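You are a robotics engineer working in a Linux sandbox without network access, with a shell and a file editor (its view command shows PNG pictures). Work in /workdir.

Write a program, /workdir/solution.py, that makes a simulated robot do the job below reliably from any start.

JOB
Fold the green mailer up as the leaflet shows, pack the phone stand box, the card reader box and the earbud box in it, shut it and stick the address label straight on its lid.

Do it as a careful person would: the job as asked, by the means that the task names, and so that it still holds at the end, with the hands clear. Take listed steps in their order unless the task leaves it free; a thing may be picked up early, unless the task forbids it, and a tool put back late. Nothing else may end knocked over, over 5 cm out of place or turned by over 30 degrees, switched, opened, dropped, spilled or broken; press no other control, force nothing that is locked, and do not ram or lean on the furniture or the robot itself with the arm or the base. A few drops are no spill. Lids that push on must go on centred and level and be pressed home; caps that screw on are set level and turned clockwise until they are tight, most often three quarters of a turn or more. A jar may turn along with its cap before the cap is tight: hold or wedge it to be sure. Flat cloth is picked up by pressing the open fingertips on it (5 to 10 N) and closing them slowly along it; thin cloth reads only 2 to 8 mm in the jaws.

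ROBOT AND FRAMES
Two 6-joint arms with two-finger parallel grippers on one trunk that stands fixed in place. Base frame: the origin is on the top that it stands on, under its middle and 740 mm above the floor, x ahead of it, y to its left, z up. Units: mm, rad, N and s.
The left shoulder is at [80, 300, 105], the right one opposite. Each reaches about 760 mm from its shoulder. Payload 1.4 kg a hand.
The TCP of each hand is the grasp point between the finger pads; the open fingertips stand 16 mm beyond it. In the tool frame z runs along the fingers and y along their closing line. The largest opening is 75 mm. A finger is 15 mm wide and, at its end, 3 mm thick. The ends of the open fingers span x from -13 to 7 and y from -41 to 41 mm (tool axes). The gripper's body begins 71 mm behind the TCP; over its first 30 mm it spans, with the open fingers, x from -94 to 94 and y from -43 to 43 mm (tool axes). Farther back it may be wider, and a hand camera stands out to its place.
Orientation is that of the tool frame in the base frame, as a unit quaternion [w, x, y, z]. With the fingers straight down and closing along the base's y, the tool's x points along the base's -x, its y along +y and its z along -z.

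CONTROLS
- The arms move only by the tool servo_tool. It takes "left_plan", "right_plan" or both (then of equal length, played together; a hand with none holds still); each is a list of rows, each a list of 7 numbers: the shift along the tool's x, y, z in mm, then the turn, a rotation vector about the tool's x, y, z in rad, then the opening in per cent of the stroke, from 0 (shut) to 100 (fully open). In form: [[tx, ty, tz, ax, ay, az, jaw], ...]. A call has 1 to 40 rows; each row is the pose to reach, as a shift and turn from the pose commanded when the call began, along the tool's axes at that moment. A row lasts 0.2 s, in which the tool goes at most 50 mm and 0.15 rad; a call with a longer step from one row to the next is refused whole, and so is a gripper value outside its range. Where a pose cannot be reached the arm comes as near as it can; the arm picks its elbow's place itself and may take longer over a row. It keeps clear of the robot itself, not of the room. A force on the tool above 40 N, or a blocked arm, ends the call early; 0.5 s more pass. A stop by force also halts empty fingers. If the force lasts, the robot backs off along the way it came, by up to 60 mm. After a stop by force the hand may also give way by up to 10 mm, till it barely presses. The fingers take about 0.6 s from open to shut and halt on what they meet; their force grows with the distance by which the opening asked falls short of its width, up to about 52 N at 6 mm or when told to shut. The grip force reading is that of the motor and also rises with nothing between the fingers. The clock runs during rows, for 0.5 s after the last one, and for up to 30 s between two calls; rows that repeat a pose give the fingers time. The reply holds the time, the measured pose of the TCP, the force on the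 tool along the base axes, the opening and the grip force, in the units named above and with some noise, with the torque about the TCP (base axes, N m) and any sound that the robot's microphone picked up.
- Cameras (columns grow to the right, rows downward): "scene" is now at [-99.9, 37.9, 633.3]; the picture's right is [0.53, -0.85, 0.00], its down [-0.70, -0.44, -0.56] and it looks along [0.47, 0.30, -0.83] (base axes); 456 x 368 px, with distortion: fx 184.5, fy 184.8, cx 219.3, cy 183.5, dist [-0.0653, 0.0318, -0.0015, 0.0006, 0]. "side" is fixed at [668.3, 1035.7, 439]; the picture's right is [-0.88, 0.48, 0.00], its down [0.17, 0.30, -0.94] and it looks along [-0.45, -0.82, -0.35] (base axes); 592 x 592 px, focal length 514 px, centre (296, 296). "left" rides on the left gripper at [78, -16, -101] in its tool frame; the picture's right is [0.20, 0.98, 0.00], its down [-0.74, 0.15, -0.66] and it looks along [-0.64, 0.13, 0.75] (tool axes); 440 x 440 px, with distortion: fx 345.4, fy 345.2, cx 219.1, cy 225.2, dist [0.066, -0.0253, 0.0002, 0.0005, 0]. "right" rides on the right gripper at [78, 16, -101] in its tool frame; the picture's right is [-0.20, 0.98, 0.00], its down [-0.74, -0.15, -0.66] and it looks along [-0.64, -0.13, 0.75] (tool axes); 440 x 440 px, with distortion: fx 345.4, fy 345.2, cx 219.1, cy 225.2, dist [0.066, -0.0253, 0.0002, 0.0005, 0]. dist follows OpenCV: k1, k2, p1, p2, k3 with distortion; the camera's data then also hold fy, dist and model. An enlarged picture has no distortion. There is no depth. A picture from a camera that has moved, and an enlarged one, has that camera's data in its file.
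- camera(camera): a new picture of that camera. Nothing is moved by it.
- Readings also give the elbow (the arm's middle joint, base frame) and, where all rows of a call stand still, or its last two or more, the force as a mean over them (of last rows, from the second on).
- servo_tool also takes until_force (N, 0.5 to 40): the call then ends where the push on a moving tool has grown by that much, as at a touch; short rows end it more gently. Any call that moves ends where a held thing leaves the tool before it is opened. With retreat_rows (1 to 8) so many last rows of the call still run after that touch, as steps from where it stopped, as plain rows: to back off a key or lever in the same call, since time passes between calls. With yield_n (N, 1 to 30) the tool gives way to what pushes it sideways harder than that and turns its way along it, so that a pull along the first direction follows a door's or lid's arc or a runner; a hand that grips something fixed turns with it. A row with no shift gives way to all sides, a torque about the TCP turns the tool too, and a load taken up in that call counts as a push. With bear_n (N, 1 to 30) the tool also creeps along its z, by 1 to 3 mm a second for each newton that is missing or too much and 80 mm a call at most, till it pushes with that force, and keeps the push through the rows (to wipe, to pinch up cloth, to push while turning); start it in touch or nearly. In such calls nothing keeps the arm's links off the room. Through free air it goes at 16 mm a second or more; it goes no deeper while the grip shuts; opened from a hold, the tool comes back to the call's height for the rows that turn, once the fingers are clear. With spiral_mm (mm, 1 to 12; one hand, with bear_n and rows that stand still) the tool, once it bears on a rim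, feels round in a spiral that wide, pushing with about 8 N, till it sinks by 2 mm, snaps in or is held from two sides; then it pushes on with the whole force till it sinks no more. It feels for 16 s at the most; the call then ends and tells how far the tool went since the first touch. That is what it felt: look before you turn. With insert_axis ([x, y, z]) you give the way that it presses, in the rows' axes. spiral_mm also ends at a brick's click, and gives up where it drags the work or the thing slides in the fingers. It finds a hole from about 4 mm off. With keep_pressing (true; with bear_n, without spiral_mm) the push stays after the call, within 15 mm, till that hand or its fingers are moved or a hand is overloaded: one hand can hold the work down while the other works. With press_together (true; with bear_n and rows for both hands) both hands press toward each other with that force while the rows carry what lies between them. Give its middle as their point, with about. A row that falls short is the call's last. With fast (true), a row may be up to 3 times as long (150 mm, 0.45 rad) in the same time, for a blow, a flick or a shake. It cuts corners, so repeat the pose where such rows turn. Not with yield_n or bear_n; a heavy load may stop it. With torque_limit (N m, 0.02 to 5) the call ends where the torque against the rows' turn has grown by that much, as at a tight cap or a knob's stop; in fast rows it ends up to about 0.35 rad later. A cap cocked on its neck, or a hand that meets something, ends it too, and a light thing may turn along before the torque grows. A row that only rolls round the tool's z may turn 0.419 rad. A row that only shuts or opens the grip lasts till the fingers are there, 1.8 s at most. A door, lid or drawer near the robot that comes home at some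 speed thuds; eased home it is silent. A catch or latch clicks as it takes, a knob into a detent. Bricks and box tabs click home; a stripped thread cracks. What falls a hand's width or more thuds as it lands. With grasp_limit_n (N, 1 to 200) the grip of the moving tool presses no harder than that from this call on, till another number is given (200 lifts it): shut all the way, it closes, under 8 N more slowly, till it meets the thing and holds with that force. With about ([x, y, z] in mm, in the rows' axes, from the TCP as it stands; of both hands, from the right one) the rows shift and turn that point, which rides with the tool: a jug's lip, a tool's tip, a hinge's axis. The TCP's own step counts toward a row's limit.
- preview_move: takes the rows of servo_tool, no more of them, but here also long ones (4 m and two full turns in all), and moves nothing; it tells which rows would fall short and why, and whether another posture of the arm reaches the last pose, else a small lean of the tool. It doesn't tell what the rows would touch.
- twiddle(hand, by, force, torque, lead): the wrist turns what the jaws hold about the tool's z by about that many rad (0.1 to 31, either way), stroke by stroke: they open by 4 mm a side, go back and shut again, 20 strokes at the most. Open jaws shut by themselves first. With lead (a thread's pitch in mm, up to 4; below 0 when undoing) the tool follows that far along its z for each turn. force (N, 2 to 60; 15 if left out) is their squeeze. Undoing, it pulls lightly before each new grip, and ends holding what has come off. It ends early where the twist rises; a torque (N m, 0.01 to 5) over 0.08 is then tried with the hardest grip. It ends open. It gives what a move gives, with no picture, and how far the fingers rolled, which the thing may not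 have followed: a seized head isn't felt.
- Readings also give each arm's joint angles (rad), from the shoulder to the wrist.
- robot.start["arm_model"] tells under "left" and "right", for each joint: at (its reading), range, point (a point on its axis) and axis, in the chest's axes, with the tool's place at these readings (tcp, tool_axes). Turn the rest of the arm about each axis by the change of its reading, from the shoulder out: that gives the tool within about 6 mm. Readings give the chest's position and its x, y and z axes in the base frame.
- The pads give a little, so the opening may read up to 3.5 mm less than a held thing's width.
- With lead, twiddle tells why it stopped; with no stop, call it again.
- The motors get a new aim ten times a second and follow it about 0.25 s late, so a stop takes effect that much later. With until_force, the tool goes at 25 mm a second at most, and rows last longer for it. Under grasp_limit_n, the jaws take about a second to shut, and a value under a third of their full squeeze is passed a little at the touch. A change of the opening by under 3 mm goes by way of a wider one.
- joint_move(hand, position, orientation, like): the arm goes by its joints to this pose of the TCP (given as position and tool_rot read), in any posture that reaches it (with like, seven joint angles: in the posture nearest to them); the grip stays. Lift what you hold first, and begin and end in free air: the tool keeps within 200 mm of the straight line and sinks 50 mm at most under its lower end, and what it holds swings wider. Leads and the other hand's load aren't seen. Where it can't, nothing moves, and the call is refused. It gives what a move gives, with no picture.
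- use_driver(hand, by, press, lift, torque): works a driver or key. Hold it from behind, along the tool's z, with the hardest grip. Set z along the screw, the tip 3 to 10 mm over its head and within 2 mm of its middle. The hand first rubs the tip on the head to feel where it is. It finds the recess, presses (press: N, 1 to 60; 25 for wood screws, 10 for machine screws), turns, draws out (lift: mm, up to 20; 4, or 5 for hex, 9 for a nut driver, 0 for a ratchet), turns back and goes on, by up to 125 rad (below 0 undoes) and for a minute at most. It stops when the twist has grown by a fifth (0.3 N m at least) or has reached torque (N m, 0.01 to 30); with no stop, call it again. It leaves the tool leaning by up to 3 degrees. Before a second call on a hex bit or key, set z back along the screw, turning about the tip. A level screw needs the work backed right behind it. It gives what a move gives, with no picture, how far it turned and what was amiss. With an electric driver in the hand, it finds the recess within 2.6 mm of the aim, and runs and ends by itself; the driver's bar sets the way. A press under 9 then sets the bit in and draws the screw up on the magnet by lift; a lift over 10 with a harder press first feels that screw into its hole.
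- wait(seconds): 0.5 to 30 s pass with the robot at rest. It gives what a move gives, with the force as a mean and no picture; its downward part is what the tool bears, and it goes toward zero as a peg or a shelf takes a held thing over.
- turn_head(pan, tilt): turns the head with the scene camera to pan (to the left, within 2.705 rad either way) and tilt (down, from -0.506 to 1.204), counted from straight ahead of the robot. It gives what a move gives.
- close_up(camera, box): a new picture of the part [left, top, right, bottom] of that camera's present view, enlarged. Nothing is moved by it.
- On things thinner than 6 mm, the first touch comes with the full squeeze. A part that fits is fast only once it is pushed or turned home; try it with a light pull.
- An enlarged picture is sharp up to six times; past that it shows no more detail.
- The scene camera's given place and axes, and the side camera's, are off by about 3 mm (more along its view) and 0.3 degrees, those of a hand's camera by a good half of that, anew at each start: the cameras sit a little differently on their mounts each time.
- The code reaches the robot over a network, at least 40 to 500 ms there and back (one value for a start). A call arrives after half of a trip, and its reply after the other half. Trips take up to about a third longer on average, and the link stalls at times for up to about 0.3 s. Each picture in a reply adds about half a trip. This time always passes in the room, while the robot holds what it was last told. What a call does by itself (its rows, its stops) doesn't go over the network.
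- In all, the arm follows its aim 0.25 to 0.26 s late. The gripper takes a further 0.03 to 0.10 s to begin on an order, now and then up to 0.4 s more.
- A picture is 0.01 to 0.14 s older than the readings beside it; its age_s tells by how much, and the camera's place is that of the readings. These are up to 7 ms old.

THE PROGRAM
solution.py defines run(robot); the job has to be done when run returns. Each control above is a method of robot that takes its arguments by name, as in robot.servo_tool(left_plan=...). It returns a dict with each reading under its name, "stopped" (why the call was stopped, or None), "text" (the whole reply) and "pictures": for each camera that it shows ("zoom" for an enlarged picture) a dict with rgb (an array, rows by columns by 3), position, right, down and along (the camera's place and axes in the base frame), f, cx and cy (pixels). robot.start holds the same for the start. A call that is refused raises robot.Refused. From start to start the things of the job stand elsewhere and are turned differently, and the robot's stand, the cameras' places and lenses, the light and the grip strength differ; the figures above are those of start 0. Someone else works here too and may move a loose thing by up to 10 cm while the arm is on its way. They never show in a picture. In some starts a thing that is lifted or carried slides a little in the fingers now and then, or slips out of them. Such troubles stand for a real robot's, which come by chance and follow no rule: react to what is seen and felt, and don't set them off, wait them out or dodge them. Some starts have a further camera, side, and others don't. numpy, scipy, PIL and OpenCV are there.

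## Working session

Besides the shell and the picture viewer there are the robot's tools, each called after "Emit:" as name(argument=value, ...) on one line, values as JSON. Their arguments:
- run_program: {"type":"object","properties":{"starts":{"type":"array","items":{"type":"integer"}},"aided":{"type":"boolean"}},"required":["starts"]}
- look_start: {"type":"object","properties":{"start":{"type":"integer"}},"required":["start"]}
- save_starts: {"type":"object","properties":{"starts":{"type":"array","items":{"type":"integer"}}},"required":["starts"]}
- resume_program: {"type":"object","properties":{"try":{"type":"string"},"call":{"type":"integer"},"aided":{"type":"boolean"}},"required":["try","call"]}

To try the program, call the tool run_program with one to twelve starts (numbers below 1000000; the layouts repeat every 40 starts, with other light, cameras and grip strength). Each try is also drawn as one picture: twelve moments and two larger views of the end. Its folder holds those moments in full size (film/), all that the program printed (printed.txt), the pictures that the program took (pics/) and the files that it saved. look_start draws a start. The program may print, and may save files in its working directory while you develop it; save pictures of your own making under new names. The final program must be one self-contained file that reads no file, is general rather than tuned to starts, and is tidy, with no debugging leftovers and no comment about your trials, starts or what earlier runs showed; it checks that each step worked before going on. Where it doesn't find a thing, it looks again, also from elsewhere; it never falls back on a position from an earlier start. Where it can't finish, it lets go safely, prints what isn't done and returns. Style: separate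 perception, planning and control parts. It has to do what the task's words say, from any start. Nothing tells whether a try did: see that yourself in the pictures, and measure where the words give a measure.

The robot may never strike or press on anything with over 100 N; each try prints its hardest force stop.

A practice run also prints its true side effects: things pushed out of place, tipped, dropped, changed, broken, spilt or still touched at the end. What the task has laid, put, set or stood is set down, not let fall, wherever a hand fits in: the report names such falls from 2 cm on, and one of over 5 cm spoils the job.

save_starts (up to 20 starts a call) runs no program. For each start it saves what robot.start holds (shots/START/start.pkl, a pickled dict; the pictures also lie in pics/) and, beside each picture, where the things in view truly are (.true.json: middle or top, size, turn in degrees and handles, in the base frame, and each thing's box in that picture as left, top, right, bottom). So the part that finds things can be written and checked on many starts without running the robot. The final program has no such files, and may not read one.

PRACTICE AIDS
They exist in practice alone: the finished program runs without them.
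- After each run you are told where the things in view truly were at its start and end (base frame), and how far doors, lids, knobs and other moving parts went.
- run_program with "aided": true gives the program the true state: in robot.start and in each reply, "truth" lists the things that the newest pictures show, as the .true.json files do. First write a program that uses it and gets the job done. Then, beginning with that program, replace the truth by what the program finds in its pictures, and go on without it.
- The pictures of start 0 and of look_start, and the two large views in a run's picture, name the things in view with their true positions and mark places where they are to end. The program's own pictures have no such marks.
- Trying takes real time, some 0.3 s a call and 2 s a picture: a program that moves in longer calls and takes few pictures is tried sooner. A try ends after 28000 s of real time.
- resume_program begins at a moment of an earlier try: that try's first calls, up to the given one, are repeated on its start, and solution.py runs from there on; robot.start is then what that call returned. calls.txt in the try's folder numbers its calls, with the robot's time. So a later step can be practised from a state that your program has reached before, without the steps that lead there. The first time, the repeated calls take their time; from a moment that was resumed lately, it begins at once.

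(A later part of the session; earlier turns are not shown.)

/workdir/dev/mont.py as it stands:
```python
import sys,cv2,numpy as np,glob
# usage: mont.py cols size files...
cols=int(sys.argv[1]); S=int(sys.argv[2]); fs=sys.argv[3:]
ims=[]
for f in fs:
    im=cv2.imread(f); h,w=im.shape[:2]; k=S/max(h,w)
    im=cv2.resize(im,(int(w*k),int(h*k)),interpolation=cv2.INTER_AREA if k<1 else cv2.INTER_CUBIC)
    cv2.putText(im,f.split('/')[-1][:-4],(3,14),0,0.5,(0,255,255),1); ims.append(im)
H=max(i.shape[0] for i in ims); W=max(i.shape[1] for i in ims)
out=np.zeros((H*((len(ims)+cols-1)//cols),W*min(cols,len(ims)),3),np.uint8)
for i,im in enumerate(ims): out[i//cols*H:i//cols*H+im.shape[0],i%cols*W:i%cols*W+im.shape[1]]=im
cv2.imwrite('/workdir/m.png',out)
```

```bash
cd /workdir; for d in runs/047_*; do echo "== $d"; grep -v '^  [^ ]' $d/log.txt | grep -v '^   \[' | grep -v '^PLAN' | grep -v '^    ' | cut -c1-150; done
```

```text
== runs/047_start0
DONE survey call 34 t=72 [307. 335.] -17 
DONE park phon call 53 t=105 [307. 334.] -17 
DONE park card call 72 t=136 [307. 334.] -17 
DONE park earb call 93 t=185 [306. 334.] -17 
DONE pf call 120 t=248 [302. 334.] -17 front=63
DONE slide call 132 t=286 [342.  39.] -26 front=70
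DONE pi- call 152 t=329 [344.  41.] -26 front=70 inner-=20
DONE pi+ call 171 t=368 [345.  41.] -26 front=70 inner+=22 inner-=20
DONE bend call 186 t=412 [348.  41.] -27 front=90 fe+=-26 inner+=22 fe-=-26 inner-=20
   see right False 33/135 err [-1 -1] 0.4
   see scene False 66/424 err [-1 -1] 0.4
DONE crease call 206 t=483 [348.  41.] -27 front=87 back=20 fe+=-26 inner+=22 fe-=-26 inner-=20
stand_back: no way to do it was found
   see scene False 64/423 err [-1 -1] 0.4
stand_back: no way to do it was found
Traceback (most recent call last):
<run_path>.Trouble: no way to do it was found
== runs/047_start1
DONE survey call 33 t=66 [311. 279.] 0 
DONE park phon call 53 t=112 [311. 279.] -0 
DONE park card call 72 t=138 [311. 279.] -0 
DONE park earb call 91 t=163 [311. 279.] -0 
DONE pf call 119 t=228 [306. 281.] -0 front=63
DONE slide call 130 t=249 [336.  38.] -25 front=70
DONE pi- call 150 t=291 [337.  37.] -26 front=70 inner-=22
DONE pi+ call 169 t=327 [338.  37.] -25 front=70 inner+=22 inner-=22
DONE bend call 184 t=371 [336.  38.] -25 front=90 fe+=-26 inner+=22 fe-=-26 inner-=22
DONE crease call 213 t=466 [355.  25.] -21 front=90 back=44 fe+=-26 inner+=22 fe-=-26 inner-=22
   noway left [ 35. -11.  74.  35.  90.   0.] 25/237 [107.  -0. 168. -43. 158. -57.] 4/9
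DONE back call 244 t=556 [368.  21.] -25 front=90 back=84 fe+=-25 inner+=22 fe-=-26 be-=-5 inner-=22
DONE front ear- call 266 t=611 [368.  21.] -25 front=75 back=84 fe+=-25 be+=-5 inner+=22 fe-=78 be-=-5 inner-=22
DONE back ear- call 286 t=652 [368.  21.] -26 front=75 back=74 fe+=-25 be+=-5 inner+=22 fe-=78 be-=78 inner-=22
   see left False 16/37 err [-1  0] 0.0
DONE front ear+ call 334 t=757 [345. -35.] 25 front=77 back=75 fe+=78 be+=-5 inner+=22 fe-=78 be-=78 inner-=22
   see right False 8/14 err [-1  0] 0.2
DONE back ear+ call 355 t=815 [345. -36.] 25 front=77 back=70 fe+=78 be+=81 inner+=22 fe-=78 be-=78 inner-=22
DONE turn- call 369 t=858 [309. -12.] 174 front=90 back=72 fe+=78 be+=81 inner+=22 fe-=78 be-=78 inner-=22
DONE curl- call 393 t=903 [309. -12.] 174 front=90 back=72 fe+=78 be+=81 inner+=22 fe-=78 be-=78 outer-=3 inner-=36
lock_side: no way to do it was found
Traceback (most recent call last):
<run_path>.Trouble: no way to do it was found
== runs/047_start18
DONE survey call 34 t=63 [269. 169.] 13 
DONE park phon call 53 t=89 [269. 169.] 13 
DONE park card call 71 t=126 [269. 169.] 13 
DONE park earb call 72 t=128 [269. 169.] 13 
DONE pf call 99 t=188 [264. 169.] 13 front=66
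DONE slide call 110 t=211 [335.  39.] -25 front=66
DONE pi- call 129 t=247 [337.  35.] -24 front=66 inner-=22
DONE pi+ call 148 t=280 [333.  30.] -24 front=66 inner+=23 inner-=22
DONE bend call 163 t=323 [339.  30.] -25 front=91 fe+=-26 inner+=23 fe-=-26 inner-=21
DONE crease call 193 t=418 [358.  21.] -21 front=90 back=44 fe+=-26 inner+=23 fe-=-17 inner-=22
stand_back: right hand out of reach, approached as far as the arm can: row 28 (row 28: the arm would meet the robot's body; short by 13.0 mm and 0.035
DONE back call 241 t=509 [362.  21.] -19 front=90 back=86 fe+=-26 be+=-11 inner+=23 fe-=-17 inner-=22
DONE front ear- call 266 t=562 [364.  21.] -19 front=75 back=86 fe+=-26 be+=-11 inner+=23 fe-=77 be-=-11 inner-=22
   see left False 0/10 err [-1  0] -0.3
DONE back ear- call 290 t=621 [365.  21.] -19 front=75 back=71 fe+=-26 be+=-11 inner+=23 fe-=77 be-=76 inner-=22
DONE front ear+ call 325 t=694 [342. -34.] 24 front=80 back=72 fe+=82 be+=-11 inner+=23 fe-=77 be-=76 inner-=22
DONE back ear+ call 347 t=741 [342. -34.] 24 front=80 back=70 fe+=82 be+=81 inner+=23 fe-=77 be-=76 inner-=22
DONE turn- call 361 t=777 [309. -11.] 175 front=89 back=73 fe+=82 be+=81 inner+=23 fe-=77 be-=76 inner-=22
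DONE curl- call 388 t=819 [310. -11.] 174 front=89 back=73 fe+=82 be+=81 inner+=23 fe-=77 be-=76 outer-=3 inner-=37
lock_side: no way to do it was found
Traceback (most recent call last):
<run_path>.Trouble: no way to do it was found
== runs/047_start30
DONE survey call 34 t=73 [260. 230.] 12 
park: stopped in row 5 (right hand): the force on the tool passed its limit at 47 N (the readings are from after the stop); the commanded pose is now 
park: stopped in row 4 (right hand): the arm was blocked (forearm on something outside); the commanded pose is now the measured one
Traceback (most recent call last):
<run_path>.Trouble: stopped in row 4 (right hand): the arm was blocked (forearm on something outside); the commanded pose is now the measured one
== runs/047_start35
DONE survey call 33 t=62 [247.  82.] -33 
park: stopped in row 40 (right hand): the force on the tool passed its limit at 44 N (the readings are from after the stop); the commanded pose is now
park: stopped in row 3 (right hand): the arm was blocked (forearm on something outside); the commanded pose is now the measured one
Traceback (most recent call last):
<run_path>.Trouble: stopped in row 3 (right hand): the arm was blocked (forearm on something outside); the commanded pose is now the measured one
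== runs/047_start9
DONE survey call 33 t=68 [295. 206.] -13 
DONE park phon call 54 t=113 [295. 206.] -13 
DONE park card call 72 t=156 [295. 206.] -13 
DONE park earb call 91 t=195 [294. 206.] -13 
lift: the front flap did not stay up
DONE pf call 143 t=300 [289. 209.] -15 front=61
DONE slide call 157 t=330 [335.  41.] -26 front=65
DONE pi- call 175 t=369 [336.  41.] -27 front=65 inner-=21
DONE pi+ call 193 t=408 [330.  35.] -27 front=64 inner+=25 inner-=21
DONE bend call 208 t=454 [332.  36.] -28 front=91 fe+=-25 inner+=25 fe-=-25 inner-=21
   see right False 51/105 err [-1 -2] 0.0
DONE crease call 250 t=566 [359.  20.] -21 front=91 back=43 fe+=-25 inner+=24 fe-=-25 inner-=21
   noway left [ 35. -11.  75.  34.  90.   0.] 25/239 [106.  -1. 168. -43. 157. -57.] 4/12
   noway left [ 35. -11.  75.  34.  90.   0.] 25/239 [106.  -1. 168. -43. 157. -57.] 4/12
stand_back: there is no free way for the hands
DONE back call 286 t=689 [370.  16.] -26 front=90 back=85 fe+=-25 inner+=24 fe-=-25 be-=-9 inner-=21
   see left False 22/50 err [-2  0] 0.2
DONE front ear- call 309 t=751 [369.  16.] -26 front=74 back=85 fe+=-25 be+=-9 inner+=25 fe-=80 be-=-9 inner-=21
DONE back ear- call 329 t=796 [369.  16.] -26 front=74 back=76 fe+=-25 be+=-9 inner+=25 fe-=80 be-=78 inner-=21
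   see left False 31/63 err [-3 -1] 0.3
DONE front ear+ call 364 t=881 [346. -35.] 26 front=81 back=76 fe+=79 be+=-9 inner+=24 fe-=80 be-=77 inner-=21
   see right False 12/18 err [-3 -1] 0.4
DONE back ear+ call 386 t=931 [346. -35.] 26 front=81 back=70 fe+=78 be+=81 inner+=24 fe-=80 be-=77 inner-=21
DONE turn- call 402 t=976 [312. -10.] 175 front=87 back=72 fe+=78 be+=81 inner+=24 fe-=80 be-=77 inner-=21
DONE curl- call 430 t=1024 [312. -10.] 175 front=87 back=72 fe+=78 be+=81 inner+=24 fe-=80 be-=77 outer-=11 inner-=33
lock_side: no way to do it was found
Traceback (most recent call last):
<run_path>.Trouble: no way to do it was found
```

```bash
cd /workdir; sed -n '/DONE crease/,/DONE front ear-/p' runs/047_start18/log.txt | cut -c1-150; sed -n '/DONE turn-/,$p' runs/047_start18/log.txt | cut -c1-150 | head -30;  sed -n '/DONE bend/,/DONE crease/p' runs/047_start0/log.txt | cut -c1-150; python3 dev/mont.py 4 400 runs/047_start30/film/*1[01]*.png runs/047_start35/film/*1[01]*.png; ls runs/047_start30/film
```

```text
DONE crease call 193 t=418 [358.  21.] -21 front=90 back=44 fe+=-26 inner+=23 fe-=-17 inner-=22
PLAN right 1.0 b29 d12 -> b36 d38 hold [-14. 140.]b-67 d51
stand_back: right hand out of reach, approached as far as the arm can: row 28 (row 28: the arm would meet the robot's body; short by 13.0 mm and 0.035
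PLAN right 1.0 b29 d12 -> b36 d38 hold [-14. 140.]b-67 d52
  feel -1.5
  near [-132   44   49] e [ 0 -1 -1] f0 l0.0 w0.0 g41 [ 0  1 -2] M[3 2] y1 t0 
   [-127   44   55] e [-1 -1 -1] f0 l1.8 w0.0 g42 [-5  6 -2] M[3 2] y1 t0 
   [-113   43   68] e [ 0 -2 -1] f1 l0.7 w0.0 g42 [-5  6 -3] M[3 2] y1 t0 back=54
   [-98  42  78] e [-1 -3  0] f1 l0.8 w0.0 g42 [-5  6 -3] M[3 2] y1 t0 back=66
   [-79  43  83] e [ 0 -2 -2] f1 l-0.4 w0.0 g42 [-5  5 -3] M[3 2] y1 t0 back=79
   [-60  43  88] e [ 1 -2  2] f1 l-0.2 w0.0 g42 [-2  2 -4] M[3 2] y1 t0 back=91
   [-44  43  85] e [-2 -2  1] f1 l1.7 w0.0 g41 [-5  5  0] M[3 2] y1 t0 back=103
   [-24  42  79] e [ 1 -3  1] f3 l-0.1 w0.0 g42 [-1  2 -2] M[3 2] y1 t0 back=116 lid=2
   [-11  43  71] e [-1 -2  2] f3 l2.5 w0.0 g41 [-2  0  4] M[3 2] y1 t0 back=126 lid=2
   [ 3 43 60] e [ 0 -2  3] f5 l2.9 w0.0 g41 [-3 -1  5] M[3 2] y1 t0 back=137 lid=5 be+=-9
   [11 43 52] e [ 1 -2  5] f7 l4.1 w0.0 g41 [-7 -2  8] M[6 2] y2 t0 back=142 lid=12 be+=-13
   [12 43 49] e [ 2 -2  3] f10 l1.7 w0.0 g41 [-5 -2  8] M[6 2] y2 t0 back=143 lid=12 be+=-15
   [13 43 47] e [ 2 -2  1] f12 l-0.5 w0.0 g42 [-5 -5  6] M[6 2] y2 t0 back=144 lid=11 be+=-17
   [13 43 47] e [ 3 -2  0] f12 l-0.5 w0.0 g42 [-2  0  7] M[7 2] y2 t0 back=146 lid=9 be+=-24
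DONE back call 241 t=509 [362.  21.] -19 front=90 back=86 fe+=-26 be+=-11 inner+=23 fe-=-17 inner-=22
PLAN right 1.2 b126 d38 -> b63 d25 hold [-0. -1.]b-98 d64
  feel -0.4
   [  81 -139   34] e [ 0 -2  1] f0 l-0.3 w0.0 g42 [ 9  1 -1] M[4 0] y0 t0 
   [  68 -143   34] e [ 1 -1  0] f0 l1.0 w0.0 g41 [ 7  1 -2] M[4 0] y0 t0 
   [  52 -143   34] e [ 0 -2  0] f0 l0.9 w0.0 g41 [ 7  1 -2] M[4 0] y0 t0 fe-=20 be-=-11
   [  39 -138   32] e [ 1 -3 -1] f0 l2.7 w0.0 g42 [ 7  0 -2] M[4 0] y0 t0 fe-=36 be-=-11
   [  22 -130   34] e [-5 -6  1] f2 l2.7 w0.0 g41 [ 4 -1 -1] M[2 1] y0 t0 fe-=56 be-=-11
   [  13 -112   37] e [-8 -1  4] f5 l0.3 w0.0 g42 [ 2 -1 -1] M[2 1] y0 t0 fe-=79 be-=-11
   [ 15 -94  40] e [-5  2  7] f5 l-0.7 w0.0 g42 [2 2 0] M[2 1] y0 t0 front=86 fe-=100 be-=-11
   [ 23 -83  35] e [ 0 -1  2] f5 l1.2 w0.0 g42 [ 0 -2  3] M[2 1] y0 t0 front=78 fe-=111 be-=-11
   [ 36 -73  39] e [ 6 -2  6] f7 l-3.0 w0.0 g42 [-3 -4  2] M[2 1] y0 t0 front=69 fe-=129 be-=-11
   [ 35 -73  39] e [ 5 -1  6] f4 l-3.0 w0.0 g42 [0 1 1] M[2 1] y0 t0 front=69 fe-=129 be-=-11
   [ 35 -72  38] e [ 4 -1  5] f2 l-2.7 w0.0 g42 [-2 -3  3] M[2 1] y0 t0 front=70 fe-=130 be-=-11
   [ 34 -72  38] e [ 4 -1  4] f0 l-2.3 w0.0 g42 [-2 -1 -2] M[2 1] y0 t0 front=72 fe-=131 be-=-11
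   [ 33 -72  35] e [ 2 -1  2] f0 l-2.3 w0.0 g41 [ 0 -2  3] M[2 1] y0 t0 front=74 fe-=130 be-=-11
DONE front ear- call 266 t=562 [364.  21.] -19 front=75 back=86 fe+=-26 be+=-11 inner+=23 fe-=77 be-=-11 inner-=22
DONE turn- call 361 t=777 [309. -11.] 175 front=89 back=73 fe+=82 be+=81 inner+=23 fe-=77 be-=76 inner-=22
PLAN left 0.3 b180 d51 -> b180 d51 hold [ 24. 125.]b-131 d64
  feel -1.7
  near [  -6 -257   13] e [-1 -1  1] f0 l0.0 w0.1 g45 [-2  1  1] M[ 0 -1] y0 t0 
   [  -5 -241   13] e [0 4 1] f3 l-3.9 w0.1 g45 [ 5 -3 -1] M[ 0 -1] y0 t0 
   [  -8 -229   47] e [-3  3  2] f3 l-3.4 w0.1 g46 [ 0 -2 -4] M[-1  0] y-1 t1 outer-=4 top-=3 inner-=32
   [  -7 -209   74] e [-2  3  2] f3 l-3.5 w0.1 g45 [-2 -1 -3] M[-1  0] y-1 t2 outer-=9 top-=8 inner-=44
   [  -7 -184   92] e [-2  2  0] f3 l-2.2 w0.1 g45 [ 3 -4 -2] M[-1  0] y-1 t3 outer+=3 outer-=13 top-=12 inner-=56
   [  -7 -157  104] e [-2 -1  1] f2 l0.9 w0.1 g45 [ 2 -5 -2] M[-1  0] y-1 t5 outer+=5 outer-=19 top-=13 inner-=70
   [   0 -128  105] e [ 0  3 -1] f2 l-2.6 w0.1 g45 [ 2 -4 -2] M[-1  0] y-1 t0 outer-=3 inner-=37
   [   1 -104  103] e [ 1  0 -1] f0 l-0.8 w0.1 g45 [ 3 -3 -3] M[-1  0] y-1 t0 outer-=3
   [  0 -82  95] e [ 0 -1 -2] f0 l-0.8 w0.1 g46 [ 2 -4 -2] M[-1  0] y-1 t0 outer-=3
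   [  1 -62  82] e [ 1 -1 -1] f0 l-1.2 w0.1 g45 [ 2 -5 -1] M[-1  0] y-1 t0 fe-=77 be-=76 outer-=3
   [  0 -61  83] e [0 0 0] f0 l-1.2 w0.1 g45 [ 2 -4 -2] M[-1  0] y-1 t0 fe-=77 be-=76 outer-=3
DONE curl- call 388 t=819 [310. -11.] 174 front=89 back=73 fe+=82 be+=81 inner+=23 fe-=77 be-=76 outer-=3 inner-=37
lock_side: no way to do it was found
Traceback (most recent call last):
  File "solution.py", line 2275, in arranged
    return self.planned(plan)
           ~~~~~~~~~~~~^^^^^^
  File "solution.py", line 2447, in planned
    plan=Job.planned(s,plan)
  File "solution.py", line 2263, in planned
    raise Trouble("no way to do it was found")
<run_path>.Trouble: no way to do it was found
DONE bend call 186 t=412 [348.  41.] -27 front=90 fe+=-26 inner+=22 fe-=-26 inner-=20
PLAN right 1.2 b90 d54 -> b90 d54 hold [-82.  79.]b-38 d40
  astride [60 -3 28] e [-1 -3  0] f0 l0.0 w30.1 g0 [1 0 2] M[-3  0] y-0 t0 
  grip [62  1 29] e [1 1 1] f0 l0.0 w2.3 g52 [1 2 2] M[-3  0] y-0 t0 
  feel 1.1
  up [-97  -1 129] e [-164   -1  102] f0 l0.0 w2.3 g52 [1 3 3] M[-70   0] y-1 t93 front=82 back=93
  up [-99  -1 130] e [-166   -1  103] f0 l0.0 w2.3 g52 [2 2 2] M[-71   0] y-1 t94 front=81 back=94
  down [  5  -3 114] e [-62  -3  86] f0 l0.0 w2.3 g52 [ 0  0 -4] M[-25  -1] y-2 t46 front=81 back=46
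  down [63  0 29] e [1 0 1] f0 l0.0 w2.3 g52 [-2 -6  0] M[1 1] y-0 t1 front=90 back=10
   see right False 33/135 err [-1 -1] 0.4
   see scene False 66/424 err [-1 -1] 0.4
DONE crease call 206 t=483 [348.  41.] -27 front=87 back=20 fe+=-26 inner+=22 fe-=-26 inner-=20
00_0s.png
01_7s.png
02_18s.png
03_27s.png
04_45s.png
05_51s.png
06_63s.png
07_66s.png
08_72s.png
09_83s.png
10_92s.png
11_92s.png
```

```bash
cd /workdir; ls; wc -l dev/*.py
```

```text
__pycache__
blank.png
dev
m.png
pics
runs
shots
solution.py
start0
    35 dev/dbg.py
    15 dev/e.py
    18 dev/e_main.py
     8 dev/ed.py
    28 dev/lay.py
    64 dev/lib.py
   128 dev/lib0.py
    25 dev/lib2.py
    12 dev/mont.py
   162 dev/p0_geom.py
   288 dev/p1_see.py
   173 dev/p1_v1.py
   136 dev/p2_arm.py
    86 dev/p2_old.py
   177 dev/p3_ctl.py
   374 dev/p4_plan.py
   407 dev/p5_moves.py
   252 dev/p5_old.py
   286 dev/p5_v2.py
   198 dev/p6_v2.py
   343 dev/p6_work.py
   293 dev/p7_eyes.py
   143 dev/p8_job.py
    30 dev/t1.py
    11 dev/t10.py
    13 dev/t11.py
    11 dev/t12.py
     7 dev/t13.py
    15 dev/t14.py
    12 dev/t15.py
    19 dev/t2.py
    11 dev/t20.py
    11 dev/t21.py
     8 dev/t22.py
    18 dev/t23.py
    18 dev/t24.py
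    43 dev/t25.py
    19 dev/t3.py
    26 dev/t30.py
     5 dev/t31.py
    19 dev/t32.py
    35 dev/t33.py
    16 dev/t4.py
     3 dev/t40.py
    14 dev/t41.py
    14 dev/t42.py
     5 dev/t43.py
    16 dev/t44.py
    38 dev/t5.py
    40 dev/t6.py
    16 dev/t7.py
    13 dev/t8.py
    11 dev/t9.py
    10 dev/tw.py
   214 dev/twin.py
    99 dev/x.py
  4491 total
```

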